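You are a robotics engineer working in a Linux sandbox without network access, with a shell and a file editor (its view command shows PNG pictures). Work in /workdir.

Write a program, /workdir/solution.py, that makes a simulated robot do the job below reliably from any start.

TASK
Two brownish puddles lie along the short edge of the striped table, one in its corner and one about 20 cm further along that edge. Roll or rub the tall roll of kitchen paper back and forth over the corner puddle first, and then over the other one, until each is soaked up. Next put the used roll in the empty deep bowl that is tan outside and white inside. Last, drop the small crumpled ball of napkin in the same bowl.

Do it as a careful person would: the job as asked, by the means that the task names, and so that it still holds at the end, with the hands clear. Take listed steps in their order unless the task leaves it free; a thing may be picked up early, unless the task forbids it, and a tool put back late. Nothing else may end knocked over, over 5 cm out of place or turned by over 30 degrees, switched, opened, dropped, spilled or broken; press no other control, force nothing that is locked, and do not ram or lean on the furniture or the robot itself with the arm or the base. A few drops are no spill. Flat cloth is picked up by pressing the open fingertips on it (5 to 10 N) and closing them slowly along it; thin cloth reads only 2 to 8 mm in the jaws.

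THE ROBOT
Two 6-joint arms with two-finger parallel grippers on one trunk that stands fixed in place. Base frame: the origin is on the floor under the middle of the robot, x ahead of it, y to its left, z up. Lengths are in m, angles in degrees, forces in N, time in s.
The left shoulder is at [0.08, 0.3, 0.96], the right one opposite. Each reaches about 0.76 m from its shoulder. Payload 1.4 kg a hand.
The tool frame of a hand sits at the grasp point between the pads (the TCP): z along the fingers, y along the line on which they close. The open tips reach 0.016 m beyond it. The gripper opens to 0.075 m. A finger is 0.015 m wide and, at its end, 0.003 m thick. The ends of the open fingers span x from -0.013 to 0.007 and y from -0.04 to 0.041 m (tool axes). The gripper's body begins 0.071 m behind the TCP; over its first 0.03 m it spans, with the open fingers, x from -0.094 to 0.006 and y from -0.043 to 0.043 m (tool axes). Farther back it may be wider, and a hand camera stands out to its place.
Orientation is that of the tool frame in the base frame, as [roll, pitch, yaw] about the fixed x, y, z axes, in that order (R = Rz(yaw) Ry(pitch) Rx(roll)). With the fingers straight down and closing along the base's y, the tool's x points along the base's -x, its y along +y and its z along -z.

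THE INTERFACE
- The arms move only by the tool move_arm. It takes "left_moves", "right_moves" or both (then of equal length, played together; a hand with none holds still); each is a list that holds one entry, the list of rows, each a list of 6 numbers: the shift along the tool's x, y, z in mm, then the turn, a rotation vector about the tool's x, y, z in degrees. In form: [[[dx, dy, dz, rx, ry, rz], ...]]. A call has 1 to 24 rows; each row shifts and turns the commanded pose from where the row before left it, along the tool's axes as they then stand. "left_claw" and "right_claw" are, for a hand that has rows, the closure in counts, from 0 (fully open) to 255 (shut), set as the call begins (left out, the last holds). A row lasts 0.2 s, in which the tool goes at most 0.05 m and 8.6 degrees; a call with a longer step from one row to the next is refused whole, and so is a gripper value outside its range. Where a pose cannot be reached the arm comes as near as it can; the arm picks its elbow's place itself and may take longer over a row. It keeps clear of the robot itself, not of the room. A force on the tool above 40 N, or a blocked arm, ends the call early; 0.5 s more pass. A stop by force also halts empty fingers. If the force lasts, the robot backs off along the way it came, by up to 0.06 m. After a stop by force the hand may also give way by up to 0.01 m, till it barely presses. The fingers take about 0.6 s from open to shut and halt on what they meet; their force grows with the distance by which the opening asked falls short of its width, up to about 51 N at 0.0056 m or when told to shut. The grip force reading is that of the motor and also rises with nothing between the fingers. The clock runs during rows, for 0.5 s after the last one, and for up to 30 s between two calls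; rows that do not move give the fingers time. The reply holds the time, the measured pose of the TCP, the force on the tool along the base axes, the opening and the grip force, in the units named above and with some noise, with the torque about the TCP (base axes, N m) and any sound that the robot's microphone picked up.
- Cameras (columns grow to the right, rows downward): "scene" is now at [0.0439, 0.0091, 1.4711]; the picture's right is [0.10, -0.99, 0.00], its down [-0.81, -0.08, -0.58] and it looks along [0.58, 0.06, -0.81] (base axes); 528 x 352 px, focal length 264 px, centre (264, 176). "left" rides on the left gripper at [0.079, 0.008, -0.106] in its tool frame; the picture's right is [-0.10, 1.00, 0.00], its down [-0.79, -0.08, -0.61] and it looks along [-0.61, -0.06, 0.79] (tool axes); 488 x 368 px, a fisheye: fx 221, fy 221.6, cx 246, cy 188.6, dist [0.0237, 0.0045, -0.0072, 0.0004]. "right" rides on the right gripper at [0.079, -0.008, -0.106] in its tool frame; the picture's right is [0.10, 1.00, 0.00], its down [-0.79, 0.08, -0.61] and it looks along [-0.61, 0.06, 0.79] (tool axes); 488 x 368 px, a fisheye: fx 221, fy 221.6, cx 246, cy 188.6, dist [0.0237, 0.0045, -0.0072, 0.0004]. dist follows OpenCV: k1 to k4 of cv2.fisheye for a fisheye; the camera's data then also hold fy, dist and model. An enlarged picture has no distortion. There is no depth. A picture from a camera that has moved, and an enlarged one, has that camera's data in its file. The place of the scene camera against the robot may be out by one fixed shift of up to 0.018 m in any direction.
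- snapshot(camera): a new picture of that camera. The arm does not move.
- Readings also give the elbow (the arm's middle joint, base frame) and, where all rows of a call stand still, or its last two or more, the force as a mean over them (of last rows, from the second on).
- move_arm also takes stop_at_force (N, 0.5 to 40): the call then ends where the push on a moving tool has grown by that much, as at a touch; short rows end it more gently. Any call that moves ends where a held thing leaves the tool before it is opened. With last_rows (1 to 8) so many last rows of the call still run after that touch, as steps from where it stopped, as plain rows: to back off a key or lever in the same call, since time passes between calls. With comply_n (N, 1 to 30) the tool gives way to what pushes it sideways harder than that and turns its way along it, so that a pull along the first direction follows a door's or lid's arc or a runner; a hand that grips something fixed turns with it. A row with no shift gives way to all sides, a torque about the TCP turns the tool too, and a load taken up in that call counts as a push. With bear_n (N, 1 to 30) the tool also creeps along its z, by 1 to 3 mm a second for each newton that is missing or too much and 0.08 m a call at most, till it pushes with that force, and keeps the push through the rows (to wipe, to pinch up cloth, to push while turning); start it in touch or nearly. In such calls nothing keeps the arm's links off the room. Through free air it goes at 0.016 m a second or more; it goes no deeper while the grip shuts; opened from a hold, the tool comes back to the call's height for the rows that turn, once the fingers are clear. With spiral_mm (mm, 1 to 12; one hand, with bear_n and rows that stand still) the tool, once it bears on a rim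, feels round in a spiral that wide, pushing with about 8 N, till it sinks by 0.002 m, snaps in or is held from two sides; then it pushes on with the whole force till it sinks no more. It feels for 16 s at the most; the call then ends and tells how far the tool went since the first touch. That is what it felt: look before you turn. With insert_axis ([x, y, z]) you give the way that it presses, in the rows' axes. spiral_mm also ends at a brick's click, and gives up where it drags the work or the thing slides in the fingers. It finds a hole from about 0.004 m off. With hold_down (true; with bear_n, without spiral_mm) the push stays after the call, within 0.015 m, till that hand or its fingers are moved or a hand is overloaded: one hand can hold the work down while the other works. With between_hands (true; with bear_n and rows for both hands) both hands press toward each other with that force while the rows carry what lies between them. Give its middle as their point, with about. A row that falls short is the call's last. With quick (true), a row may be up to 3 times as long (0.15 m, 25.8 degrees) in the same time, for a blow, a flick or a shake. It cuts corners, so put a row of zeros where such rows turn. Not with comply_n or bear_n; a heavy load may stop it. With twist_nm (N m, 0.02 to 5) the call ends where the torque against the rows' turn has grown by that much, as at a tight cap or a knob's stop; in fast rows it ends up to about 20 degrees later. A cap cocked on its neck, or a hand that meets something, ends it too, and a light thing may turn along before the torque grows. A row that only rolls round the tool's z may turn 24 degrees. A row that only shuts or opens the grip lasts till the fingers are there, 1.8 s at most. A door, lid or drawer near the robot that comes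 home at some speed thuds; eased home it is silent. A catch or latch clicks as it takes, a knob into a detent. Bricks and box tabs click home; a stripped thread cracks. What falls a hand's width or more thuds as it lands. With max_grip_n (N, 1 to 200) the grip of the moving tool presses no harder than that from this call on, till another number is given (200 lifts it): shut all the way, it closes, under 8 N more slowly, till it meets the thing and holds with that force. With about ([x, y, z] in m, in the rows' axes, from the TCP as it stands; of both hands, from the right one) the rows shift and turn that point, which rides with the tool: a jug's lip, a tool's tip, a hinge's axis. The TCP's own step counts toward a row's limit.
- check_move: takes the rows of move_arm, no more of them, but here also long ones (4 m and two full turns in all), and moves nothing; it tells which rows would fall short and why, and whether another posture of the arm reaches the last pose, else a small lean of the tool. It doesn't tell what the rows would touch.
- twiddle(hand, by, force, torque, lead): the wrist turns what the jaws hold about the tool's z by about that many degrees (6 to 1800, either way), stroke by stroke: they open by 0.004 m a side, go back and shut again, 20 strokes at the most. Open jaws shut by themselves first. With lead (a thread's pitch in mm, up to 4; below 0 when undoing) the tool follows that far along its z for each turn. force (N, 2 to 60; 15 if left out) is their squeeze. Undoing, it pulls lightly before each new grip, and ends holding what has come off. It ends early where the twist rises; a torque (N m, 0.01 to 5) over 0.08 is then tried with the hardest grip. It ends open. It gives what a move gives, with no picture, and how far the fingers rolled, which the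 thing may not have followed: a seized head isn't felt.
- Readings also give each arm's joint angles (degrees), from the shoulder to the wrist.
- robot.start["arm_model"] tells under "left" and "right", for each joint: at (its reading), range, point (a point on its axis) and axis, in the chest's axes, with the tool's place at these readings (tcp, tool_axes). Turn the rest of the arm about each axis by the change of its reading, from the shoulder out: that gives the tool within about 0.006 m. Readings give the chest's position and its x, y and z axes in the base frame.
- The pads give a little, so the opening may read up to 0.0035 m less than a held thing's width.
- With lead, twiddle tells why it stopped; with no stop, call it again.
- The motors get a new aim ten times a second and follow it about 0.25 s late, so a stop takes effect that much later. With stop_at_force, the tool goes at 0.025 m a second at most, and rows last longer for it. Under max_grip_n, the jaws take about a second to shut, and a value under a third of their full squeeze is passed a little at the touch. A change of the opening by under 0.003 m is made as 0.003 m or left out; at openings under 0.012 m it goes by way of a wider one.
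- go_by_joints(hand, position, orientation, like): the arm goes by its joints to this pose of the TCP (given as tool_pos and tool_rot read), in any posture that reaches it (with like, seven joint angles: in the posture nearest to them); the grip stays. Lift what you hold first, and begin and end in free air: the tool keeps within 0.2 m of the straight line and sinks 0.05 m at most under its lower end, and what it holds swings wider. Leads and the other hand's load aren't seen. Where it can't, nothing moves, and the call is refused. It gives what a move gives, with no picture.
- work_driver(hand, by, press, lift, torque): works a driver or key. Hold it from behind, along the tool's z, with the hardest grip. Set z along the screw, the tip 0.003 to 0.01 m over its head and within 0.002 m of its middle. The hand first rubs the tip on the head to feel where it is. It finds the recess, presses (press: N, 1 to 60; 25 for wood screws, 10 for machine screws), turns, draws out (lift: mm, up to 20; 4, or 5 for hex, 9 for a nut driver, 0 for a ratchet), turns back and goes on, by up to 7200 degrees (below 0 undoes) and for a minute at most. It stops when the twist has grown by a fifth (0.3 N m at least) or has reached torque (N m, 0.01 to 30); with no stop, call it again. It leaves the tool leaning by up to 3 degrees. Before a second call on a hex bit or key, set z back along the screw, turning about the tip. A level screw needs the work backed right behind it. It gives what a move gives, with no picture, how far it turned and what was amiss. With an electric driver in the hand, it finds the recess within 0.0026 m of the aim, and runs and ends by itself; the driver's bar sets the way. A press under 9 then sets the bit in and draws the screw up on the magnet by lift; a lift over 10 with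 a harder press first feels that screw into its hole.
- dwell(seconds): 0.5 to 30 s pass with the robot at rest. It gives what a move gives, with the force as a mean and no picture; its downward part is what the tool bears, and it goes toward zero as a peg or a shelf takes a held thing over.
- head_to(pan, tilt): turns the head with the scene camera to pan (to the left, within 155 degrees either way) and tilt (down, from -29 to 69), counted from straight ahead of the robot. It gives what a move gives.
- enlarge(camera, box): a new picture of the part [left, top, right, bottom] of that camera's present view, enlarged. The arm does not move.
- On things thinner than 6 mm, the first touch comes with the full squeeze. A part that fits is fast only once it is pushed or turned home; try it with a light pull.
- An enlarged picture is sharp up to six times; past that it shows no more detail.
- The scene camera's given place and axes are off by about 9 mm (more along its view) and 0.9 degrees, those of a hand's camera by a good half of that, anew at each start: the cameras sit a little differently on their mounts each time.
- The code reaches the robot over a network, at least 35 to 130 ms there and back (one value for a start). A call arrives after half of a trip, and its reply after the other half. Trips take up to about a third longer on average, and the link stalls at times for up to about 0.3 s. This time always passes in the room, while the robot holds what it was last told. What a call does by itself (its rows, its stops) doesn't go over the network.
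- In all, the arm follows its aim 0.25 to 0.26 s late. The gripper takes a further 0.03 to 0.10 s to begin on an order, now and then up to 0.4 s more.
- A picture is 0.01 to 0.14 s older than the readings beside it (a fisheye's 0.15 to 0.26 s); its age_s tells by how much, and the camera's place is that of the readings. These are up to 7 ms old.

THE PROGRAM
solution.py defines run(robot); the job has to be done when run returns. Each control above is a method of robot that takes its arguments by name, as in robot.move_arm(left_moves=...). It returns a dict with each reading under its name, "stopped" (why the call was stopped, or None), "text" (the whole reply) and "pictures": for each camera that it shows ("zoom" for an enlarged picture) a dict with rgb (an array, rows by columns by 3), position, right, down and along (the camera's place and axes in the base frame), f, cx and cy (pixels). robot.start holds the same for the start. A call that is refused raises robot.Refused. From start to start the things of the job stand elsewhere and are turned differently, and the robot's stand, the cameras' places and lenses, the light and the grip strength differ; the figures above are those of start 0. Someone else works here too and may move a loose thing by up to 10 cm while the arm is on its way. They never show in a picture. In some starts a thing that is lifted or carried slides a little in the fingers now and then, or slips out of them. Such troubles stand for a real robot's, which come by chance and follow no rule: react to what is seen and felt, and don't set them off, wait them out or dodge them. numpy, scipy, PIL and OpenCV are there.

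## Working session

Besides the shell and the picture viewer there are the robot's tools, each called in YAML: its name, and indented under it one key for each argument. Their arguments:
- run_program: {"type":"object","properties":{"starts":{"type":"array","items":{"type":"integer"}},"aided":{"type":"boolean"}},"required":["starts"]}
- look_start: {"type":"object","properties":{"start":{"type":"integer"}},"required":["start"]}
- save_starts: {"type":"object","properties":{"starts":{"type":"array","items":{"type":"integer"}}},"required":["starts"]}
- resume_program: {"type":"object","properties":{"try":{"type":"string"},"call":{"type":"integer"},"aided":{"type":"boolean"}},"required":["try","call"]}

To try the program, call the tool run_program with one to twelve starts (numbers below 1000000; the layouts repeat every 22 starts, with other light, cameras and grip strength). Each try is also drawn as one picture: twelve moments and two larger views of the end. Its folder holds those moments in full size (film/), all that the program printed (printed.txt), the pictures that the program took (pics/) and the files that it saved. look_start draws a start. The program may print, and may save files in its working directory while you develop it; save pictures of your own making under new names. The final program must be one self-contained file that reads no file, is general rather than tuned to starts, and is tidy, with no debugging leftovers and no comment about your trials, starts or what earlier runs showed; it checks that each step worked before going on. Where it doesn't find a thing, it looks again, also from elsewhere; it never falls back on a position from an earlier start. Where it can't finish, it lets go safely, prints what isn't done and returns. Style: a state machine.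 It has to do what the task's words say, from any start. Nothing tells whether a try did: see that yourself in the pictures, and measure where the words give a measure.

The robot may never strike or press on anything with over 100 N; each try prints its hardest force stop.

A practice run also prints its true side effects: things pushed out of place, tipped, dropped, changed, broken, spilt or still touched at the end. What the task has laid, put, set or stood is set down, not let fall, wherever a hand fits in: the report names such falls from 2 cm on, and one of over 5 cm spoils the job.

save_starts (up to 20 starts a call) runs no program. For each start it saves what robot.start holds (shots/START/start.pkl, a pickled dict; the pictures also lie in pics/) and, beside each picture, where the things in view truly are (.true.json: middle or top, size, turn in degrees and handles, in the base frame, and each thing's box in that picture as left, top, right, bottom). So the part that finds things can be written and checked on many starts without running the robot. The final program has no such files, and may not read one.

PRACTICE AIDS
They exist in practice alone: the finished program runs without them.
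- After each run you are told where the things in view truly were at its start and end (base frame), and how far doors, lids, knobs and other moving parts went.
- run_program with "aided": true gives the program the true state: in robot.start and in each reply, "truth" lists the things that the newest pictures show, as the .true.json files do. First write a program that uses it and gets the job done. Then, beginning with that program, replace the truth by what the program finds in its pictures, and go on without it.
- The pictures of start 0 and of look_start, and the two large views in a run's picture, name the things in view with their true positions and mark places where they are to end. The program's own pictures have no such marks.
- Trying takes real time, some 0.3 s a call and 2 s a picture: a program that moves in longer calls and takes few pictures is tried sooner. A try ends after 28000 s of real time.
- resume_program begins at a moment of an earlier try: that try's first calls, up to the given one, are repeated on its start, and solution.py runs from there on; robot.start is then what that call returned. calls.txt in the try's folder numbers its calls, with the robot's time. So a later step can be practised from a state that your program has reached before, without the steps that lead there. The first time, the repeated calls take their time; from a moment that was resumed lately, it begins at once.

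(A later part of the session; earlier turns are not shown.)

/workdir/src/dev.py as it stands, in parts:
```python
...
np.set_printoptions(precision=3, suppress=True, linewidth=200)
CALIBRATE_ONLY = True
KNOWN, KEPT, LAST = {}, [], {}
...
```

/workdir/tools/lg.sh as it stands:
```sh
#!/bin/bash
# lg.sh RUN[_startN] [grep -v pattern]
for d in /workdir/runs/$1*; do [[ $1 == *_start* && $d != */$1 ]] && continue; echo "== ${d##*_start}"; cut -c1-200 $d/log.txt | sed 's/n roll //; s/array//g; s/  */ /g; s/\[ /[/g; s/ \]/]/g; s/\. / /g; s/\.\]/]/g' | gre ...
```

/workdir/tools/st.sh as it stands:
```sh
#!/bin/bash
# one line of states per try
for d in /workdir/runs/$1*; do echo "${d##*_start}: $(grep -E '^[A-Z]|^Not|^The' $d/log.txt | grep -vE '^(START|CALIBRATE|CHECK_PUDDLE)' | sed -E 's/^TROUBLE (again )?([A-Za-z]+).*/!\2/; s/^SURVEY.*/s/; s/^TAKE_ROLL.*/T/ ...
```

```bash
cd /workdir; cat src/rollfit.py src/find.py src/napkin.py
```

```text
def contrast(a, b):
    difference = a - b
    return np.sqrt(dot(difference, difference)) / (np.maximum(a, b) @ np.full(3, 1 / 3, np.float32) + 25)


def body_outline(eye):
    """A roll's edges as seen from eye (in the roll's frame, z along it).

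    Returns points, outward directions, and where plain paper lies for some way inside the edge."""
    distance = np.maximum(np.hypot(eye[..., 0], eye[..., 1]), 1.05 * ROLL_RADIUS)
    facing, graze = np.arctan2(eye[..., 1], eye[..., 0]), np.arccos(ROLL_RADIUS / distance)
    along = np.array([0.08, 0.25, 0.42, 0.58, 0.72, 0.82, 0.87, 0.91, 0.95])
    along = np.r_[-along, along] * HALF_ROLL
    steps = np.linspace(-0.93, 0.93, 14)
    points, outward, plain = [], [], []
    for sign in (-1, 1):
        angle = facing + sign * graze + 0 * along
        normal = np.stack([np.cos(angle), np.sin(angle), 0 * angle], -1)
        points.append(ROLL_RADIUS * normal + along[:, None] * UP)
        outward.append(normal)
        plain.append(np.ones(angle.shape, bool))
    for sign in (-1, 1):
        face_shown = sign * eye[..., 2] > HALF_ROLL
        angle = facing + np.where(face_shown, np.pi + steps * (np.pi - graze), steps * graze)
        normal = np.stack([np.cos(angle), np.sin(angle), 0 * angle], -1)
        rim = (ROLL_RADIUS - 0.001) * normal + sign * UP * HALF_ROLL
        square = unit(np.cross(np.cross(UP, normal), rim - eye))
        points.append(rim)
        outward.append(square * np.sign(dot(square, normal + sign * UP))[..., None])
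        plain.append(np.broadcast_to(~face_shown, angle.shape))
    return np.concatenate(points, 1), np.concatenate(outward, 1), np.concatenate(plain, 1)


def core_outline(eye):
    """The edge of the core's opening on the end nearer to eye: points, directions into it, and whether it shows."""
    angle = np.arctan2(eye[..., 1], eye[..., 0]) + np.arange(10) * np.pi / 5
    normal = np.stack([np.cos(angle), np.sin(angle), 0 * angle], -1)
    rim = CORE_RADIUS * normal + np.sign(eye[..., 2:]) * UP * HALF_ROLL
    square = unit(np.cross(np.cross(UP, normal), rim - eye))
    slant = (np.abs(eye[..., 2]) - HALF_ROLL) / np.linalg.norm(rim - eye, axis=-1)
    return rim, -square * np.sign(dot(square, normal))[..., None], slant > 0.3


def flap_outline(eye):
    """The free edges of the roll's loose sheet, as body_outline gives those of the roll."""
    ends = [[FLAP_OUT, FLAP_WIDTH * y, 0.004 + z * FLAP_LENGTH / 2] for z in (-1, 1) for y in (0.3, 0.5, 0.7, 0.88)]
    points = np.array(ends + [[FLAP_OUT, FLAP_WIDTH, 0.004 + z * FLAP_LENGTH / 2] for z in np.linspace(-0.9, 0.9, 8)])
    outward = np.array([[0, 0, -1.0]] * 4 + [[0, 0, 1.0]] * 4 + [[0, 1.0, 0]] * 8)
    square = unit(np.cross(np.cross(outward, [1.0, 0, 0]), points - eye))
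    return points + 0 * eye, square * np.sign(dot(square, outward) + 1e-9)[..., None]


def beside_body(eye, points):
    """How far the lines of sight to these points pass from the roll's body."""
    rays = points - eye
    level = np.maximum(dot(rays[..., :2], rays[..., :2]), 1e-9)
    share = -dot(eye[..., :2], rays[..., :2]) / level
    nearest = eye + rays * share[..., None]
    aside = np.hypot(nearest[..., 0], nearest[..., 1])
    chord = np.sqrt(np.maximum(ROLL_RADIUS ** 2 - aside ** 2, 0) / level)
    over = np.abs(nearest[..., 2]) - chord * np.abs(rays[..., 2]) - HALF_ROLL
    return np.maximum(aside - ROLL_RADIUS, over * np.sqrt(level / dot(rays, rays)))


def roll_outline(origin, centres, frames):
    """Edges of rolls with their loose sheets: points, outward directions, which show, which border plain paper."""
    eye = np.einsum("ni,nij->nj", origin - centres, frames)[:, None]
    body, body_out, plain = body_outline(eye)
    rays = body - eye
    with np.errstate(divide="ignore", invalid="ignore"):
        crossing = eye + rays * ((FLAP_OUT - eye[..., :1]) / rays[..., :1])
    body_free = ~((np.abs(crossing[..., 1] - FLAP_WIDTH / 2) < FLAP_WIDTH / 2 + 0.008)
                  & (np.abs(crossing[..., 2] - 0.004) < FLAP_LENGTH / 2 + 0.002))
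    flap, flap_out = flap_outline(eye)
    flap_free = beside_body(eye, flap) > 0.003
    core, core_out, core_free = core_outline(eye)
    back = frames.transpose(0, 2, 1)
    return (centres[:, None] + np.concatenate([body, flap, core], 1) @ back,
            np.concatenate([body_out, flap_out, core_out], 1) @ back,
            np.concatenate([body_free, flap_free, core_free], 1),
            np.concatenate([plain, np.ones_like(flap_free), np.zeros_like(core_free)], 1))


def paper_map(view):
    """From 0 to 1: how much each pixel looks like plain paper."""
    rgb = view.smooth + 8
    top, low = rgb.max(2), rgb.min(2)
    pale = np.clip((top - 45) / 25, 0, 1) * np.clip((0.55 - (top - low) / top) / 0.12, 0, 1)
    return (pale * np.clip((rgb[..., 0] / rgb[..., 2] - 0.85) / 0.1, 0, 1)).astype(np.float32)


def roll_edges(view, paper, centres, frames, reach):
    """For each edge point of each roll: how well the picture bears it out, and whether it counts."""
    points, outward, free, plain = roll_outline(view.origin, centres, frames)
    pixels, out = view.outline(points, outward)
    outside, inside, deep, deeper = (view.colours(pixels + k * out) for k in (reach, -reach, -reach - 3, -2 * reach - 5))
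    is_paper = view.colours(pixels - (reach + 1) * out, paper)
    edge = saturate(contrast(inside, outside), 0.25) * is_paper - np.where(plain, saturate(contrast(deep, deeper), 0.25), 0.1)
    return edge + 0.15 * (is_paper - 1) - 0.05, free & view.shows(pixels)


def search(score, size, rounds=9, count=1000, seed=0):
    """Cross-entropy search over parameters that are standard normal beforehand."""
    random = np.random.default_rng(seed)
    samples = random.normal(size=(6 * count, size))
    for step in range(rounds):
        values = score(samples, step / (rounds - 1))
        elite = samples[np.argsort(-values)[:40]]
        spread = np.linalg.cholesky(np.cov(elite.T) + 1e-6 * np.eye(size))
        samples = np.repeat(elite, count // 40, 0)
        samples = np.vstack([elite, samples + 0.6 * random.normal(size=samples.shape) @ spread.T])
    return elite[0]


def fit_roll(view, guess, pivot, spread, tilt):
    """The roll near a guess (spread in m, tilt in degrees about pivot), and how well it fits."""
    paper, centre, axis = paper_map(view), guess.centre, guess.axis
    first, second = across(axis)
    lever = (centre - pivot) @ axis

    def poses(x):
        axes = unit(axis + np.radians(tilt) * (x[:, 3:4] * first + x[:, 4:5] * second))
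        side = x[:, 5:6] * first + x[:, 6:7] * second
        side = unit(side - axes * dot(axes, side)[:, None])
        return centre + spread * x[:, :3] + lever * (axes - axis), np.stack([side, np.cross(axes, side), axes], -1)

    def score(x, progress):
        x[:, 5:] = unit(x[:, 5:])
        edges, counted = roll_edges(view, paper, *poses(x), reach=4.0 - 2.7 * progress)
        return (edges * counted).sum(1) / 60 - 0.005 * dot(x[:, :5], x[:, :5])

    centres, frames = poses(search(score, 7)[None])
    edges, counted = roll_edges(view, paper, centres, frames, 1.5)
    fit_roll.last = centres, frames  # DEBUG
    return Roll(centres[0], frames[0, :, 2], guess.flap), float((edges * counted).sum() / max(counted.sum(), 25))


def likeness(view, points):
    """A picture's logarithm, how far each pixel's hue is from that at these points, and how steeply it changes."""
    log = np.log(view.smooth + 10)
    hue = log - log.mean(2, keepdims=True)
    own = np.median(view.colours(view.project(points), hue), 0)
    slope = np.hypot(cv2.Sobel(log, -1, 1, 0), cv2.Sobel(log, -1, 0, 1)).mean(2) / 8
    return log, np.linalg.norm(hue - own, axis=2), slope


def flap_scores(view, roll):
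    """Ways in which the roll's flap may stick out, and how well a picture bears out each."""
    frames = np.column_stack([*across(roll.axis), roll.axis]) @ turn(np.outer(np.arange(360), UP))
    eye = ((view.origin - roll.centre) @ frames)[:, None]
    log, off_hue, slope = likeness(view, roll.along(0.07, 30))
    plain = ramp(off_hue, 0.16, 0.08) * ramp(slope, 0.05, 0.02)
    sheet = grid([FLAP_OUT], np.linspace(0.1, 1, 10) * FLAP_WIDTH, np.linspace(-0.065, 0.07, 24)) + 0 * eye
    points = roll.centre + sheet @ frames.transpose(0, 2, 1)
    pixels, apart = view.project(points), beside_body(eye, sheet)
    shown = view.shows(pixels)
    facing = np.abs(unit(sheet - eye)[..., 0])
    face = ((2 * view.colours(pixels, plain) - 1) * (apart > 0.003) * facing * shown).sum(1) / (shown.sum(1) + 20)

    points, pixels, shown, apart = (part[:, -24:] for part in (points, pixels, shown, apart))
    out = unit(view.project(points + 1e-3 * roll.axis) - pixels)[..., ::-1] * [1.5, -1.5]
    step = view.colours(pixels + out, log) - view.colours(pixels - out, log)
    in_front = shown & (apart < -0.004) & (dot(sheet[:, -24:, :2], eye[..., :2]) > ROLL_RADIUS ** 2)
    shading = np.abs((step.mean(2) * in_front).sum(1)) / (in_front.sum(1) + 1)
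    inside = np.maximum(view.colours(pixels + 3 * out, plain), view.colours(pixels - 3 * out, plain))
    border = (saturate(np.linalg.norm(step, axis=2), 0.25) * inside - 0.3) * (apart > 0.003) * shown
    edge = ((saturate(shading, 0.1) - 0.45) * in_front.sum(1) + 0.6 * border.sum(1)) / (shown.sum(1) + 2)
    return frames @ unit([FLAP_OUT, FLAP_WIDTH, 0]), maximum_filter1d(face + edge, 13, mode="wrap")


def find_flap(sightings):
    """The way in which the flap sticks out, from pictures, each with the roll as it fits that one."""
    ways, scores = zip(*(flap_scores(view, roll) for view, roll in sightings))
    score = np.mean(scores, 0)
    return ways[-1][np.argmax(sum(gaussian_filter1d(score, width, mode="wrap") / width for width in (4, 30)))]


def rim_shift(view, hold, most):
    """How far, up to most, the held roll's end lies beyond its place along its axis (all in the tool frame)."""
    angles, shifts = np.radians(np.linspace(-35, 35, 9)), np.arange(-0.04, min(most, 0.02), 0.0005)
    arc = (np.outer(ROLL_RADIUS * np.cos(angles), np.cross(hold.axis, [0, 1, 0]))
           + np.outer(np.sin(angles), [0, 0.026, 0]))
    points = hold.end + arc + shifts[:, None, None] * hold.axis
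    _, off_hue, slope = likeness(view, points[:30].reshape(-1, 3))
    pixels = view.project(points)
    paper = ramp(view.colours(pixels, off_hue), 0.22, 0.1).mean(1)
    edge = np.minimum(np.median(view.colours(pixels, slope), 1), 0.15)
    return shifts[np.argmax(np.cumsum(paper - 0.6) + 60 * edge)]


def places(low, high, step, heights=(TABLE_Z,)):
    return grid(np.arange(low[0], high[0], step), np.arange(low[1], high[1], step), heights)


def mean_at(view, image, centres, offsets, weight=None, least=1.0):
    """The weighted mean of an image over a pattern of points about each of many places.

    Where less than the least share of the pattern has weight, the mean falls toward 0."""
    pixels = view.project((centres[:, None] + offsets).astype(np.float32))
    weights = view.shows(pixels) * (1.0 if weight is None else view.colours(pixels, weight))
    return (view.colours(pixels, image) * weights).mean(1) / np.maximum(weights.mean(1), least)


def covered(view, solids):
    """An image that is 1 where convex things, each given by points, stand in the picture."""
    mask = np.zeros(view.rgb.shape[:2], np.uint8)
    for points in solids:
        ahead = points[(points - view.origin) @ view.axes[:, 2] > 0.02]
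        if len(ahead) > 2:
            cv2.fillConvexPoly(mask, cv2.convexHull(np.clip(view.project(ahead), -9999, 9999).astype(np.int32)), 1)
    return mask.astype(np.float32)


def bowl_solid(bowl):
    return flat(bowl) + np.vstack([ring([BOWL_FOOT_RADIUS + 0.005], 24, TABLE_Z),
                                   ring([BOWL_RADIUS + 0.005], 24, TABLE_Z + BOWL_HEIGHT)])


def find_bowl(view, low, high, solids=()):
    """The bowl that is tan outside and white inside: about the middle of its foot, and how well it fits."""
    red, green, blue = np.moveaxis(view.smooth + 8, 2, 0)
    white = ramp(np.maximum(red, green) / blue, 1.42, 1.25) * ramp(blue / red, 1.4, 1.25) * ramp(green, 40, 60)
    tan = ramp(red / green, 1.2, 1.32) * ramp(green / blue, 1.1, 1.3)
    facing = unit(flat(view.origin) - flat((np.array(low) + high) / 2))
    wall = np.array([turn([0, 0, angle]) @ facing * (BOWL_FOOT_RADIUS + 0.24 * z) + z * UP
                     for angle in (-40, -20, 0, 20, 40) for z in (0.02, 0.04, 0.06)])
    free, feet = 1 - covered(view, solids), places(low, high, 0.008)
    fits = (mean_at(view, white, feet, ring([BOWL_RADIUS - 0.014], 40, BOWL_HEIGHT), free, 0.4)
            - mean_at(view, white, feet, ring([BOWL_RADIUS + 0.014], 40, BOWL_HEIGHT), free, 0.4)
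            + mean_at(view, white, feet, ring([0.03, 0.06], 8, BOWL_HEIGHT), free, 0.3)
            + mean_at(view, tan, feet, wall, free, 0.3)) / 3
    return feet[np.argmax(fits)], float(fits.max())


def fit_rim(view, foot, solids=(), depth=0.0, tilt=0.0):
    """The middle and the axis of the bowl's rim, from about where its foot is, and how well they fit.

    The rim may seem to lie off its height by about depth along the line of sight, and to slope by about tilt."""
    free, light, rim = 1 - covered(view, solids), np.log(view.smooth[..., 2] + 8), foot + BOWL_HEIGHT * UP
    ways, circle = np.array([[0.006, 0, 0], [0, 0.006, 0], depth * unit(rim - view.origin)]), ring([1.0], 48)

    def edges(x, reach):
        spokes = unit(circle - UP * (np.radians(tilt) * x[:, 3:] @ circle[:, :2].T)[..., None])
        inner, outer = (view.project((rim + x[:, :3] @ ways)[:, None] + (BOWL_LIP_RADIUS + step) * spokes)
                        for step in (-reach, reach))
        edge = np.tanh(2 * (view.colours(inner, light) - view.colours(outer, light)))
        return (edge * view.colours(inner, free) * view.shows(inner)).mean(1)

    best = search(lambda x, progress: edges(x, 0.005 - 0.004 * progress) - 0.002 * dot(x, x), 5, 12, 600)
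    return rim + best[:3] @ ways, unit(np.r_[np.radians(tilt) * best[3:], 1]), float(edges(best[None], 0.002)[0])


def find_standing_roll(view, low, high):
    """The likeliest upright roll, and how well it fits: a pale ring about a dark core, over a pale body."""
    paper, light = paper_map(view), np.log(view.smooth[..., 1] + 10)
    centres = places(low, high, 0.005, [TABLE_Z + HALF_ROLL])
    body = np.vstack([ring([0.022], 4, z) for z in (-0.07, -0.035, 0, 0.035)])
    top, core = ring([0.025], 12, HALF_ROLL), ring([0.006], 4, HALF_ROLL)
    hole = mean_at(view, light, centres, top) - mean_at(view, light, centres, core)
    score = mean_at(view, paper, centres, top) * mean_at(view, paper, centres, body) * np.minimum(hole, 1.5)
    return Roll(centres[np.argmax(score)], UP), float(score.max())


def find_lying_roll(view, low, high, solids):
    """The likeliest roll that lies on the table, and how well it fits: a long patch of plain paper."""
    light = np.log(view.smooth[..., 2] + 10)
    slope = np.hypot(cv2.Sobel(light, -1, 1, 0), cv2.Sobel(light, -1, 0, 1)) / 8
    plain = paper_map(view) * ramp(slope, 0.06, 0.025) * (1 - covered(view, solids))
    centres, found = places(low, high, 0.008, [TABLE_Z + ROLL_RADIUS]), []
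    patch = grid(np.linspace(-0.085, 0.085, 9), np.linspace(-0.02, 0.02, 5), [0])
    for yaw in range(0, 180, 9):
        score = mean_at(view, plain, centres, patch @ turn([0, 0, -yaw]))
        found.append((score.max(), centres[score >= score.max() - 0.02].mean(0), level_way(yaw)))
    fit, centre, axis = max(found, key=lambda entry: entry[0])
    return Roll(centre, axis), float(fit)


class Chart:
    """A picture redrawn as a map of the table, rows along the stripes' length."""

    def __init__(self, view, low, high, step, solids=(), z=TABLE_Z):
        xs, ys = np.arange(low[0], high[0], step), np.arange(low[1], high[1], step)
        self.step, self.points = step, grid(xs, ys, [z]).reshape(len(xs), len(ys), 3)
        pixels = view.project(self.points)
        self.log = np.log(view.colours(pixels) + 5)
        self.seen = view.shows(pixels) & (view.colours(pixels, covered(view, solids)) < 0.5)
        red, green, blue = np.moveaxis(self.log, 2, 0)
        self.brown = red - green + 0.17 * (blue - green) + 0.07 * red

    def disc(self, outer, inner=0.0):
        count = int(outer / self.step)
        distance = np.hypot(*np.mgrid[-count:count + 1, -count:count + 1]) * self.step
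        return ((distance <= outer) & (distance >= inner)).astype(np.float32)

    def mean(self, image, weight, kernel):
        """The weighted mean of an image under a kernel, and the share of the kernel that had weight."""
        total, share = (cv2.filter2D(part.astype(np.float32), -1, kernel / kernel.sum(), borderType=cv2.BORDER_CONSTANT)
                        for part in (image * weight, weight))
        return total / np.maximum(share, 1e-3), share

    def bright(self):
        """Where the map shows the pale stripes, wet or dry, and not the navy ones or their red seams."""
        red, green, blue = np.moveaxis(self.log, 2, 0)
        pale = (green - blue > 0.04) & (green > np.quantile(green, 0.8) - 1.35)
        return self.seen & (cv2.erode(pale.astype(np.uint8), np.ones((1, int(0.007 / self.step) | 1))) > 0)


def find_puddles(view, low, high, solids):
    """The two puddles, the corner one first, and how well the weaker one shows."""
    chart = Chart(view, low, high, 0.002, solids)
    bright = chart.bright()
    dry = np.median(chart.brown[bright])
    wet = ramp(chart.brown - dry, 0.04, 0.09)
    inner, shown = chart.mean(wet, bright, chart.disc(0.044))
    rim = chart.disc(0.07, 0.05)
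    outer, around = chart.mean(wet, bright, rim)
    score = (inner - 1.5 * outer) * ramp(shown, 0.2, 0.45) * ramp(around, 0.2, 0.4)
    first = np.unravel_index(np.argmax(score), score.shape)
    apart = np.abs(chart.points - chart.points[first])
    beside = score * (apart[..., 0] < 0.05) * (np.abs(apart[..., 1] - 0.2) < 0.06)
    second = np.unravel_index(np.argmax(beside), score.shape)
    return sorted([chart.points[first], chart.points[second]], key=lambda point: -point[1]), float(beside[second])


def wet_spots(view, puddle, solids):
    """Points 1 mm apart that are still wet about a puddle's place, and the share of that place in view."""
    chart = Chart(view, puddle[:2] - 0.085, puddle[:2] + 0.085, 0.001, solids)
    near = np.linalg.norm(chart.points - puddle, axis=-1) < 0.068
    bright, seen = chart.bright(), cv2.erode(chart.seen.astype(np.uint8), np.ones((15, 15))) > 0
    dry = np.quantile(chart.brown[bright], 0.4) if bright.any() else 0.0
    stripes = np.median(chart.log, axis=0)
    red, _, blue = np.moveaxis(chart.log - stripes, 2, 0)
    navy = stripes[:, 2] - stripes[:, 0] > 0.1
    wet = seen & near & np.where(navy, (blue < -0.4) & (red < 0.1), bright & (chart.brown > dry + 0.075))
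    wet = cv2.morphologyEx(wet.astype(np.uint8), cv2.MORPH_OPEN, np.ones((4, 4))) > 0
    wet_spots.last = chart, wet  # DEBUG
    return chart.points[wet], seen[near].mean()


def find_roll_in_bowl(view, bowl):
    """The roll that stands or leans in the bowl, found by its upper end, and how well it fits."""
    ways, leans, feet = grid(np.arange(0, 360, 6), np.arange(0, 51, 2), [-0.015, 0, 0.015, 0.03, 0.045]).T
    level = np.column_stack([np.cos(np.radians(ways)), np.sin(np.radians(ways)), 0 * ways])
    sine, cosine = np.sin(np.radians(leans))[:, None], np.cos(np.radians(leans))[:, None]
    axes = level * sine + UP * cosine
    tops = bowl - level * feet[:, None] + UP * (0.005 + ROLL_RADIUS * sine) + axes * ROLL_LENGTH
    faces = np.stack(across(axes), 1)
    light = np.log(view.smooth[..., 1] + 10)
    end, core = (ring(radii, 12)[:, :2] @ faces for radii in ([0.021, 0.029], [0.005, 0.011]))
    hole = mean_at(view, light, tops, end) - mean_at(view, light, tops, core)
    score = mean_at(view, paper_map(view), tops, end) * np.minimum(hole, 2) * (dot(view.origin - tops, axes) > 0)
    best = np.argmax(score)
    return Roll(tops[best] - axes[best] * HALF_ROLL, axes[best]), float(score[best])


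def change_in_bowl(before, after, bowl):
    """The largest share of a ball-sized patch in the bowl's mouth that differs between two pictures."""
    step = 0.0015
    mouth = [Chart(view, bowl[:2] - BOWL_RADIUS, bowl[:2] + BOWL_RADIUS, step, z=TABLE_Z + BOWL_HEIGHT)
             for view in (before, after)]
    inside = np.linalg.norm((mouth[0].points - bowl)[..., :2], axis=-1) < BOWL_RADIUS - 0.008
    change = (mouth[1].log - mouth[0].log).mean(2)
    change = ramp(np.abs(change - np.median(change[inside])), 0.03, 0.08) * inside
    return float(mouth[0].mean(change, np.ones_like(change), mouth[0].disc(0.7 * NAPKIN_RADIUS))[0].max())


def find_napkin(view, centres, solids):
    """The likeliest of these places for the crumpled ball, and how well it fits.

    The ball has the hue of the white stripes, is crinkled, and breaks the coloured stripes."""
    middle = centres.mean(0)
    face = np.array(across(unit(middle - view.origin))) * NAPKIN_RADIUS
    size = np.linalg.norm(view.project(middle + face[0]) - view.project(middle))
    height, width = view.rgb.shape[:2]
    pixels = grid(np.arange(height), np.arange(width))[:, ::-1].reshape(height, width, 2).astype(np.float32)
    log = np.log(cv2.GaussianBlur(view.rgb, (0, 0), max(size / 20, 0.8)) + 10)
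    red, green, blue = np.moveaxis(log, 2, 0)
    hue, free = 2 * green - red - blue, 1 - covered(view, solids)

    cloth = view.project(centres[::3, None] + ring([0.03, 0.06], 6)).reshape(-1, 2)
    cloth = cloth[view.shows(cloth) & (view.colours(cloth, free) > 0.5)]
    if len(cloth) < 50:
        return middle, 0.0
    blues = view.colours(cloth, blue)
    white = cloth[blues >= np.quantile(blues, 0.92)]
    hue, green = (image - np.median(view.colours(white, image)) for image in (hue, green))
    paper = ramp(np.abs(hue + 0.015), 0.1, 0.05) * ramp(green, -1.25, -0.85)

    ground = view.on_level(pixels, TABLE_Z).astype(np.float32)
    farther = [view.project(ground + [reach, 0, 0]) for reach in (-0.11, -0.08, -0.055, 0.055, 0.08, 0.11)]
    weights = [view.colours(at, free) * view.shows(at) for at in farther]
    usual = sum(w * view.colours(at, paper) for w, at in zip(weights, farther)) / np.maximum(sum(weights), 1e-3)
    coloured = ramp(usual, 0.6, 0.3) * (sum(weights) > 0.5)
    along = unit(farther[3] - farther[2] + 1e-6) * max(size / 12, 1)
    crinkle = ramp(np.abs(view.colours(pixels + along, log) - view.colours(pixels - along, log)).mean(2), 0.02, 0.1)
    crinkle = cv2.GaussianBlur(crinkle, (0, 0), size / 8)
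    inner, outer = ring([0.25, 0.55, 0.85], 12)[:, :2] @ face, ring([1.25, 1.55], 20)[:, :2] @ face
    breaks = (mean_at(view, paper, centres, inner, free * coloured, 0.25)
              - mean_at(view, paper, centres, outer, free * coloured, 0.25))
    score = (np.maximum(breaks, 0) * mean_at(view, paper, centres, inner, free, 0.6)
             * ramp(mean_at(view, crinkle, centres, inner, free, 0.6), 0.05, 0.45))
    find_napkin.maps = paper, crinkle, paper*coloured  # DEBUG
    best = centres[np.argmax(score)]
    near = (score >= 0.85 * score.max()) & (np.linalg.norm(centres - best, axis=1) < 0.02)
    return centres[near].mean(0), float(score.max())
```

```bash
cd /workdir; tools/lg.sh 027
```

```text
== 29
START 0
SURVEY 3
 bowl [0.496 -0.192 0.85] 0.96 err [4 -11]
 standing [0.62 0.19 0.949] 1.5
 see roll [0.623 0.194 0.949] [0.005 0.006 1] 0.42 err [-12 -5]
 puddles [([0.43 , 0.194, 0.85]), ([0.432, 0.004, 0.85])] 0.79 rel [([-60., 374]), ([-58., 184])]
CALIBRATE 4
 rim fits [0.27 0.32 0.35 0.27 0.62 0.62 0.48]
 study bowl [0.491 -0.183 0.98] err [1 -3] cal 2.5 -0.1
 puddle 4978 4720 rel [-49 382]
 shift [4.31 3.752 -3.153] [0.962 -0.2 -0.527] [0.5 -0.4 -0.4 -0.5 0.6 -0.1] cal 2.5 -0.1
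SURVEY 18
 bowl [0.496 -0.184 0.85] 0.95 err [4 -0]
 standing [0.63 0.2 0.949] 1.5
 see roll [0.634 0.202 0.949] [0.006 -0.001 1] 0.43 err [-1 3]
 puddles [([0.438, 0.204, 0.85]), ([0.438, 0.016, 0.85])] 0.79 rel [([-52., 384]), ([-52., 196])]
 napkin? [0.574 0.181 0.87] 0.14 err [-49 311]
TAKE_ROLL 19
Not done: the corner puddle is not soaked up
Not done: the second puddle is not soaked up
Not done: the roll is not in the bowl
Not done: the napkin is not in the bowl
== 43
START 0
SURVEY 3
 bowl [0.576 -0.208 0.85] 0.94 err [-13 -23]
 standing [0.71 -0.055 0.949] 1.5
 see roll [0.711 -0.052 0.949] [-0.003 0.009 1] 0.3 err [-17 -25]
 puddles [([0.528, 0.18 , 0.85]), ([0.528, -0.012, 0.85])] 0.8 rel [([-62., 360]), ([-62., 168])]
CALIBRATE 5
 rim fits [0.31 0.22 0.52 0.48 0.32 0.31 0.23]
 study bowl [0.587 -0.187 0.98] err [-3 -7] cal -3.5 1.7
 puddle 4439 2267 rel [-48 385]
 shift [0.08 7.99 8.876] [1.45 -0.179 0.371] [-0.5 -1.9 -1.4 0.5 2.2 -0.7] cal -3.5 1.7
SURVEY 19
 bowl [0.592 -0.184 0.85] 0.94 err [-3 -0]
 standing [0.72 -0.03 0.949] 1.5
 see roll [0.727 -0.029 0.949] [-0.001 -0.004 1] 0.34 err [-1 -2]
 puddles [([0.54 , 0.206, 0.85]), ([0.538, 0.016, 0.85])] 0.84 rel [([-50., 386]), ([-52., 196])]
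 napkin? [0.635 -0.008 0.87] 0.66 err [-2 2]
 napkin! [0.636 -0.013 0.87] 0.82 err [-1 -3]
TAKE_ROLL 20
Not done: the corner puddle is not soaked up
Not done: the second puddle is not soaked up
Not done: the roll is not in the bowl
Not done: the napkin is not in the bowl
== 46
START 0
SURVEY 3
 bowl [0.536 -0.2 0.85] 0.95 err [-5 -17]
 standing [0.735 0.12 0.949] 1.5
 see roll [0.738 0.122 0.949] [-0.002 0.004 1] 0.41 err [5 -15]
 puddles [([0.49 , 0.196, 0.85]), ([0.484, 0.002, 0.85])] 0.85 rel [([-50., 376]), ([-56., 182])]
CALIBRATE 5
 rim fits [0.16 0.18 0.27 0.31 0.24 0.53 0.53]
 study bowl [0.547 -0.183 0.98] err [7 -3] cal 4.7 0.9
 puddle 5143 4522 rel [-43 383]
 shift [15.332 1.504 -8.274] [0.342 -0.016 0.968] [-0.7 -0.4 -1.3 0.6 0.6 0.3] cal 4.7 0.9
SURVEY 18
 bowl [0.544 -0.184 0.85] 0.94 err [5 -1]
 standing [0.74 0.13 0.949] 1.5
 see roll [0.742 0.137 0.949] [0.007 -0 1] 0.45 err [9 0]
 puddles [([0.498, 0.206, 0.85]), ([0.494, 0.016, 0.85])] 0.83 rel [([-42., 386]), ([-46., 196])]
 napkin? [0.643 0.121 0.87] 0.93 err [4 -1]
 napkin! [0.643 0.122 0.87] 0.93 err [4 -0]
TAKE_ROLL 19
Not done: the corner puddle is not soaked up
Not done: the second puddle is not soaked up
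Not done: the roll is not in the bowl
Not done: the napkin is not in the bowl
== 52
START 0
SURVEY 3
 bowl [0.512 -0.112 0.85] 0.93 err [21 19]
 standing [0.635 0.185 0.949] 1.5
 see roll [0.643 0.186 0.949] [-0.008 0.005 1] 0.47 err [20 23]
 puddles [([0.456, 0.278, 0.85]), ([0.458, 0.084, 0.85])] 0.81 rel [([-34., 408]), ([-32., 214])]
CALIBRATE 5
 rim fits [0.35 0.44 0.59 0.59 0.58 0.48 0.56]
 study bowl [0.485 -0.135 0.98] err [-5 -5] cal -2.2 2.8
 puddle 4923 4195 rel [-51 378]
 shift [-13.729 -16.101 0.234] [0.021 0.552 -0.836] [0.3 -0.9 -0.2 -0.1 0.6 0.1] cal -2.2 2.8
SURVEY 18
 bowl [0.488 -0.128 0.85] 0.95 err [-4 -2]
 standing [0.615 0.155 0.949] 1.5
 see roll [0.62 0.16 0.949] [-0.008 0.004 1] 0.49 err [-3 -3]
 puddles [([0.436, 0.254, 0.85]), ([0.436, 0.062, 0.85])] 0.8 rel [([-54., 384]), ([-54., 192])]
 napkin? [0.591 0.024 0.87] 0.86 err [-1 -4]
 napkin! [0.59 0.023 0.87] 0.77 err [-2 -5]
TAKE_ROLL 19
Not done: the corner puddle is not soaked up
Not done: the second puddle is not soaked up
Not done: the roll is not in the bowl
Not done: the napkin is not in the bowl
== 54
START 0
SURVEY 3
 bowl [0.584 -0.144 0.85] 0.93 err [-3 -11]
 standing [0.795 0.115 0.949] 1.5
 see roll [0.794 0.116 0.949] [0.01 -0.001 1] 0.44 err [1 -10]
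 puddles [([0.54 , 0.252, 0.85]), ([0.534, 0.058, 0.85])] 0.82 rel [([-50., 382]), ([-56., 188])]
CALIBRATE 5
 rim fits [0.3 0.34 0.27 0.62 0.62 0.36 0.34]
 study bowl [0.595 -0.127 0.98] err [5 3] cal -0.4 1.6
 puddle 5170 4653 rel [-49 386]
 shift [8.393 5.08 -4.706] [-0.009 0.019 0.814] [-0.4 0.1 -0.5 0.4 0.1 0.2] cal -0.4 1.6
SURVEY 19
 bowl [0.592 -0.128 0.85] 0.95 err [2 3]
 standing [0.795 0.13 0.949] 1.5
 see roll [0.795 0.13 0.949] [0 0.001 1] 0.49 err [2 4]
 puddles [([0.542, 0.262, 0.85]), ([0.54, 0.07, 0.85])] 0.78 rel [([-48., 392]), ([-50., 200])]
 napkin? [0.698 0.036 0.87] 0.29 err [-60 95]
TAKE_ROLL 20
Not done: the corner puddle is not soaked up
Not done: the second puddle is not soaked up
Not done: the roll is not in the bowl
Not done: the napkin is not in the bowl
== 55
START 0
SURVEY 3
 bowl [0.592 -0.224 0.85] 0.85 err [3 2]
 standing [0.8 0.105 0.949] 1.5
 see roll [0.799 0.111 0.949] [0.002 -0.005 1] 0.42 err [4 8]
 puddles [([0.538, 0.16 , 0.85]), ([0.538, -0.03 , 0.85])] 0.86 rel [([-52., 390]), ([-52., 200])]
CALIBRATE 5
 rim fits [0.18 0.26 0.42 0.42 0.29 0.28 0.32]
 study bowl [0.592 -0.229 0.98] err [2 1] cal -1.3 -2.5
 puddle 4710 4111 rel [-48 383]
 shift [3.066 -1.783 -2.856] [0.117 0.008 -0.043] [0 -0.1 -0.3 -0 0.1 0.1] cal -1.3 -2.5
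SURVEY 19
 bowl [0.592 -0.224 0.85] 0.85 err [2 2]
 standing [0.8 0.105 0.949] 1.5
 see roll [0.799 0.109 0.949] [-0.001 -0.01 1] 0.48 err [4 6]
 puddles [([0.54 , 0.156, 0.85]), ([0.54, -0.03, 0.85])] 0.86 rel [([-50., 386]), ([-50., 200])]
 napkin? [0.758 -0.152 0.87] 0.86 err [-2 9]
 napkin! [0.76 -0.154 0.87] 0.84 err [-0 7]
TAKE_ROLL 20
Not done: the corner puddle is not soaked up
Not done: the second puddle is not soaked up
Not done: the roll is not in the bowl
Not done: the napkin is not in the bowl
== 61
START 0
SURVEY 3
 bowl [0.56 -0.224 0.85] 0.85 err [15 3]
 standing [0.715 -0.01 0.949] 1.5
 see roll [0.723 -0.01 0.949] [-0.004 -0 1] 0.44 err [14 1]
 puddles [([0.508, 0.156, 0.85]), ([0.506, -0.032, 0.85])] 0.86 rel [([-32., 386]), ([-34., 198])]
CALIBRATE 5
 rim fits [0.12 0.08 0.06 0.26 0.33 0.2 0.55]
 study bowl [0.542 -0.233 0.98] err [2 -3] cal 7.2 -4.2
 puddle 4544 4410 rel [-46 382]
 shift [-14.977 -0.802 8.422] [0.118 0.385 -0.073] [-0.3 -0.8 -0.2 0.4 0.8 -0.2] cal 7.2 -4.2
SURVEY 17
 bowl [0.544 -0.224 0.85] 0.83 err [1 1]
 standing [0.705 -0.015 0.949] 1.5
 see roll [0.709 -0.01 0.949] [0.006 -0.006 1] 0.45 err [0 1]
 puddles [([0.492, 0.156, 0.85]), ([0.49 , -0.032, 0.85])] 0.88 rel [([-48., 386]), ([-50., 198])]
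 napkin? [0.682 -0.099 0.87] 0.67 err [-10 7]
 napkin! [0.684 -0.1 0.87] 0.82 err [-8 6]
TAKE_ROLL 18
Not done: the corner puddle is not soaked up
Not done: the second puddle is not soaked up
Not done: the roll is not in the bowl
Not done: the napkin is not in the bowl
== 65
START 0
SURVEY 3
 bowl [0.616 -0.16 0.85] 0.93 err [22 13]
 standing [0.745 -0.015 0.949] 1.5
 see roll [0.751 -0.014 0.949] [0.001 -0.002 1] 0.33 err [23 13]
 puddles [([0.564, 0.22 , 0.85]), ([0.562, 0.03 , 0.85])] 0.86 rel [([-26., 400]), ([-28., 210])]
CALIBRATE 4
 rim fits [0.32 0.58 0.58 0.58 0.37 0.36 0.38]
 study bowl [0.589 -0.186 0.98] err [-1 -6] cal -3.0 2.3
 puddle 4822 3858 rel [-45 382]
 shift [-18.266 -10.386 6.965] [0.112 0.545 -0.562] [-0.1 -1.2 -0.2 0.2 1 -0.1] cal -3.0 2.3
SURVEY 17
 bowl [0.592 -0.176 0.85] 0.92 err [-2 -2]
 standing [0.725 -0.035 0.949] 1.5
 see roll [0.728 -0.031 0.949] [-0.001 0.003 1] 0.42 err [0 -4]
 puddles [([0.544, 0.204, 0.85]), ([0.54 , 0.016, 0.85])] 0.84 rel [([-46., 384]), ([-50., 196])]
 napkin? [0.64 -0.004 0.87] 0.58 err [3 6]
 napkin! [0.637 -0.015 0.87] 0.81 err [-0 -5]
TAKE_ROLL 18
Not done: the corner puddle is not soaked up
Not done: the second puddle is not soaked up
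Not done: the roll is not in the bowl
Not done: the napkin is not in the bowl
```

```bash
cd /workdir; sed -i 's/^CALIBRATE_ONLY = True/CALIBRATE_ONLY = False/' src/dev.py; tools/b.sh; tools/st.sh 026; tools/lg.sh 026_start48 'standing|off |near |  bowl |puddles' | tail -150
```

```text
29: s s T rub rub rub rub rub K K K STOW s N D 
43: s s T G s T G s T G s T G s T rub rub K K STOW s N D 
46: s s T rub rub rub K STOW s N D 
48: s s T rub rub rub K G s T K STOW G s T STOW s N N FETCH_ROLL 290 s T G s T K K G s T K STOW s N D 
51: s s T rub rub K K K K STOW s N D 
52: s s T rub rub K STOW s N D 
54: s s T G s T G s T rub rub K K K K STOW s N D 
55: s s T G s T rub rub K K K K K STOW s N D 
56: s s T G s T G s T rub rub K K K STOW s N D 
61: s s T G s T rub rub K !Blocked K K K STOW s N D 
64: s s T G s T rub rub K STOW s N D 
65: s s s T s T s T s s s s s s T s T s T s Not done: the corner puddle is not soaked up Not done: the second puddle is not soaked up Not done: the roll is not in the bowl Not done: the napkin is not in the bowl 
 see hold -3.1 0.16
 check hold 0 pitch 27 depth 18 False err [-1 -1 -1]
 turn 0 18
SURVEY 147
 bowl [0.54 -0.132 0.85] 0.92 err [-0 -2]
 roll in bowl [0.504 -0.051 0.946] [-0.302 0.679 0.669] 0.55 err [-101 -227]
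 see roll [0.606 0.174 0.949] [-0.004 0.005 1] 0.39 err [1 -2]
 napkin? [0.627 0.029 0.87] 0.81 err [1 -5]
 napkin! [0.626 0.029 0.87] 0.85 err [0 -5]
TAKE_ROLL 150
 plan [0 0 1] [0.86 -0.198 -0.469] pitch 28 spare 0.083
 flap err (-21, 21) bearing 0
 sunk True [0.6 -0.4 -0.1]
 true [0.605, 0.176, 0.949] tilt 0 in hand [67.2 -1.9 32.1]
 hold [66.3 -0.4 32.6] 0.0498
RAKE 177
 see hold -1.6 0.19
 check hold -8 pitch 28 depth 25 True err [2 2 -2]
 see bowl [0.539 -0.132 0.85] 0.85 err [-1 -2]
 napkin? [0.626 0.029 0.87] 0.86 err [-0 -5]
 napkin! [0.626 0.03 0.87] 0.86 err [-0 -4]
STOW_ROLL 180
 ~ 186 IN HAND [72 -3 35] -> [79 -5 39] tilt 18 gap 0.0498
 see bowl [0.538 -0.133 0.85] 0.88 err [-2 -3]
 check hold -7 pitch 28 depth 18 False err [4 2 -1]
REGRIP 187
 see hold -0.8 0.21
 check hold 1 pitch 28 depth 19 False err [2 -0 -1]
 turn 20 0
SURVEY 207
 bowl [0.54 -0.132 0.85] 0.92 err [0 -2]
 roll in bowl [0.467 -0.186 0.944] [-0.62 -0.45 0.643] 0.56 err [-135 -358]
 see roll [0.604 0.17 0.949] [-0.003 0.01 1] 0.39 err [2 -2]
 napkin? [0.627 0.029 0.87] 0.83 err [1 -5]
 napkin! [0.627 0.029 0.87] 0.85 err [1 -5]
TAKE_ROLL 210
 plan [0 0 1] [0.859 -0.205 -0.469] pitch 28 spare 0.084
 flap err (-30, 41) bearing 11
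 sunk True [-0.6 -0 -2.2]
 true [0.602, 0.172, 0.949] tilt 0 in hand [65.5 -1.8 31.9]
 hold [64.9 -0.6 31.3] 0.0532
STOW_ROLL 239
 see bowl [0.538 -0.132 0.85] 0.88 err [-2 -2]
 check hold -3 pitch 28 depth 31 True err [5 1 0]
 stow [12 -7 4 25 0]
 in bowl True 0.007 err [4 -0 1]
SURVEY 258
 bowl [0.54 -0.132 0.85] 0.88 err [-0 -2]
 roll in bowl [0.524 -0.123 0.955] [-0.03 0.017 0.999] 1.63 err [-3 -2]
TAKE_NAPKIN 262
 see bowl [0.539 -0.132 0.85] 0.79 err [-1 -2]
 napkin? [0.627 0.03 0.87] 0.84 err [1 -4]
 napkin! [0.626 0.03 0.87] 0.86 err [0 -4]
 pinch 0.019 [0.622 0.032 0.872] [0.671 -0.319 -0.669]
 napkin? [0.629 0.033 0.87] 0.67 err [3 -1]
 napkin! [0.626 0.035 0.87] 0.86 err [0 1]
 true napkin [0.626, 0.034, 0.87] tilt 0 in hand [-3.5 -1.9 7.2]
 ~ 281 napkin moved [626 34 870] -> [678 2 870] tilt 0 gap 0.0
TAKE_NAPKIN 285
 see bowl [0.539 -0.132 0.85] 0.79 err [-1 -2]
 napkin? [0.678 0.001 0.87] 0.68 err [-0 -1]
 napkin! [0.677 0.003 0.87] 0.77 err [-1 1]
 pinch -0.03 [0.673 0.005 0.872] [0.67 -0.321 -0.669]
FETCH_ROLL 290
SURVEY 290
 bowl [0.54 -0.132 0.85] 0.9 err [0 -2]
 roll in bowl [0.524 -0.123 0.955] [-0.03 0.017 0.999] 1.62 err [-3 -2]
 napkin? [0.673 0.001 0.87] 0.73 err [-5 -1]
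 napkin! [0.677 0.003 0.87] 0.8 err [-1 1]
TAKE_ROLL 291
 plan [-0.03 0.017 0.999] [0.668 -0.601 -0.439] pitch 28 spare 0.033
 sunk False [0.1 0 0.9]
 true [0.527, -0.121, 0.953] tilt 0 in hand [89.5 -5.8 28.9]
 hold [79.1 -0.7 43.4] 0.0529
REGRIP 325
 see hold 12.1 0.19
 check hold -6 pitch 19 depth 11 False err [1 3 -2]
 turn 20 0
SURVEY 347
 bowl [0.54 -0.132 0.85] 0.93 err [-0 -2]
 roll in bowl [0.52 -0.069 0.951] [-0.207 0.636 0.743] 0.61 err [-86 -226]
 see roll [0.607 0.155 0.949] [-0.008 0.004 1] 0.38 err [1 -2]
 napkin? [0.673 -0.001 0.87] 0.72 err [-5 -3]
 napkin! [0.678 0.002 0.87] 0.81 err [-0 -0]
TAKE_ROLL 350
 plan [0 0 1] [0.752 0.492 -0.438] pitch 26 spare 0.021
 flap err (0, 70) bearing 23
 sunk True [3 3.4 0.1]
 true [0.606, 0.157, 0.949] tilt 0 in hand [70.2 -4.5 22.9]
 hold [69.6 -2 25.5] 0.0496
RAKE 380
 ~ 383 IN HAND [69 -1 23] -> [74 -4 27] tilt 1 gap 0.0496
 see hold -0.0 0.19
 check hold -8 pitch 25 depth 25 True err [1 1 -3]
 see bowl [0.539 -0.132 0.85] 0.85 err [-1 -2]
 napkin? [0.678 0.001 0.87] 0.68 err [-0 -1]
 napkin! [0.677 0.003 0.87] 0.76 err [-1 1]
 rake [15 0.06 0 0 0.047 0.011 0 0.023]
 ~ 390 IN HAND [74 -4 27] -> [80 -3 28] tilt 16 gap 0.0496
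 check hold -3 pitch 25 depth 22 True err [2 -0 -0]
 ~ 399 napkin moved [678 2 870] -> [659 20 870] tilt 0 gap 0.0496
 ~ 402 napkin moved [659 20 870] -> [639 40 870] tilt 0 gap 0.0496
RAKE 404
 see hold 0.4 0.21
 check hold -1 pitch 25 depth 21 False err [1 0 -2]
REGRIP 408
 see hold 0.9 0.24
 check hold 1 pitch 25 depth 22 False err [1 -1 -1]
 turn -5 21
SURVEY 423
 bowl [0.54 -0.132 0.85] 0.91 err [0 -2]
 roll in bowl [0.467 -0.186 0.944] [-0.62 -0.45 0.643] 0.55 err [-133 -361]
 see roll [0.601 0.172 0.949] [0.003 0.007 1] 0.44 err [1 -3]
 napkin? [0.632 0.045 0.87] 0.82 err [0 -0]
 napkin! [0.632 0.039 0.87] 0.87 err [0 -6]
TAKE_ROLL 426
 plan [0 0 1] [0.86 -0.202 -0.469] pitch 28 spare 0.087
 flap err (-12, 16) bearing 4
 sunk True [5 -1 0.3]
 true [0.6, 0.175, 0.949] tilt 0 in hand [70.8 -1.6 25.3]
 hold [70.1 0.4 25.5] 0.0501
RAKE 460
 see hold -0.3 0.2
 check hold -3 pitch 26 depth 29 True err [2 1 -1]
 see bowl [0.539 -0.132 0.85] 0.85 err [-1 -2]
 napkin? [0.631 0.038 0.87] 0.81 err [-1 -7]
 napkin! [0.632 0.039 0.87] 0.79 err [0 -6]
STOW_ROLL 463
 ~ 469 IN HAND [72 -1 24] -> [77 -4 26] tilt 17 gap 0.0496
 see bowl [0.538 -0.132 0.85] 0.88 err [-2 -2]
 check hold -3 pitch 26 depth 26 True err [5 2 1]
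 stow [12 -7 4 25 0]
 in bowl True 0.004 err [4 -0 1]
SURVEY 487
 bowl [0.54 -0.132 0.85] 0.86 err [0 -2]
 roll in bowl [0.526 -0.137 0.954] [0 0 1] 1.66 err [-5 -1]
TAKE_NAPKIN 490
 see bowl [0.539 -0.132 0.85] 0.85 err [-1 -2]
 napkin? [0.632 0.04 0.87] 0.83 err [-0 -5]
 napkin! [0.632 0.04 0.87] 0.79 err [0 -5]
 pinch 0.019 [0.628 0.042 0.872] [0.677 -0.306 -0.669]
 napkin? [0.635 0.046 0.87] 0.74 err [3 1]
 napkin! [0.635 0.045 0.87] 0.9 err [3 -0]
 true napkin [0.632, 0.045, 0.87] tilt 0 in hand [-0.8 -1.2 2.2]
DROP_NAPKIN 513
 drop plan [0.036 0.02 0.047 10]
 see bowl [0.539 -0.132 0.85] 0.87 err [-1 -2]
 drop [0.05 0.036 0.228]
 true napkin [0.588, -0.098, 1.08] tilt 34 in hand [-2.5 -1.6 0.4]
 changed 0.9835759997367859 nap at [0.051 -0.011 0.024]
```

```bash
cd /workdir; tools/lg.sh 026_start61 'standing|off |near |  bowl |puddles' | grep -B22 -A22 TROUBLE
```

```text
 hold [63.1 0.9 33.6] 0.0535
RUB 89
 check hold -3 pitch 30 depth 32 True err [4 3 -3]
 touched -0.0046 -0.008
CHECK_PUDDLE 116
 see bowl [0.542 -0.228 0.85] 0.82 err [2 2]
 wet 0 0.95 []
RUB 118
 check hold 3 pitch 30 depth 35 True err [8 -2 0]
 touched -0.0 -0.004
CHECK_PUDDLE 142
 see bowl [0.542 -0.228 0.85] 0.82 err [2 2]
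 wet 0 1.0 []
RAKE 144
 see hold 3.9 0.33
 check hold -1 pitch 30 depth 34 True err [6 0 -2]
 see bowl [0.543 -0.228 0.85] 0.82 err [3 2]
 napkin? [0.686 -0.099 0.87] 0.8 err [-6 7]
 napkin! [0.689 -0.101 0.87] 0.77 err [-3 5]
 rake [15 0.06 0 0 0.048 0.011 0 0.029]
 ~ 154 IN HAND [65 -3 30] -> [69 -4 27] tilt 21 gap 0.0531
 check hold 0 pitch 30 depth 33 True err [10 -1 3]
TROUBLE Blocked('stopped in row 3 (left hand): the arm was blocked; the commanded pose is now the measured one') [0.677 -0.11 1.025] time_s: 156.1 left_tool_pos: [0.6549, -0.1149, 1.063] left_tool_
 ~ 159 napkin moved [692 -106 870] -> [683 -96 870] tilt 0 gap 0.0531
RAKE 159
 ~ 162 IN HAND [69 -4 27] -> [64 -4 32] tilt 4 gap 0.0531
 see hold 4.2 0.32
 check hold 0 pitch 30 depth 33 True err [5 1 -3]
 see bowl [0.542 -0.228 0.85] 0.82 err [2 2]
 napkin? [0.681 -0.091 0.87] 0.83 err [-2 5]
 napkin! [0.681 -0.091 0.87] 0.83 err [-2 5]
 rake [15 0.06 0 0 0.049 0.011 0 0.029]
 ~ 169 IN HAND [64 -4 32] -> [69 -4 28] tilt 17 gap 0.0531
 check hold 1 pitch 30 depth 33 True err [9 -0 3]
 ~ 179 napkin moved [683 -96 870] -> [676 -67 872] tilt 49 gap 0.0531
 ~ 182 napkin moved [676 -67 872] -> [674 -55 872] tilt 74 gap 0.0531
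 ~ 183 napkin moved [674 -55 872] -> [678 -42 869] tilt 96 gap 0.0531
RAKE 185
 ~ 188 IN HAND [69 -4 28] -> [65 -4 32] tilt 2 gap 0.0498
 see hold 2.2 0.26
 check hold 0 pitch 30 depth 33 True err [5 0 -1]
 see bowl [0.542 -0.228 0.85] 0.82 err [2 2]
 napkin? [0.681 -0.041 0.87] 0.85 err [4 -1]
 napkin! [0.679 -0.044 0.87] 0.88 err [2 -4]
 rake [0 0.06 0 0 0.093 0.011 0 0.02]
```

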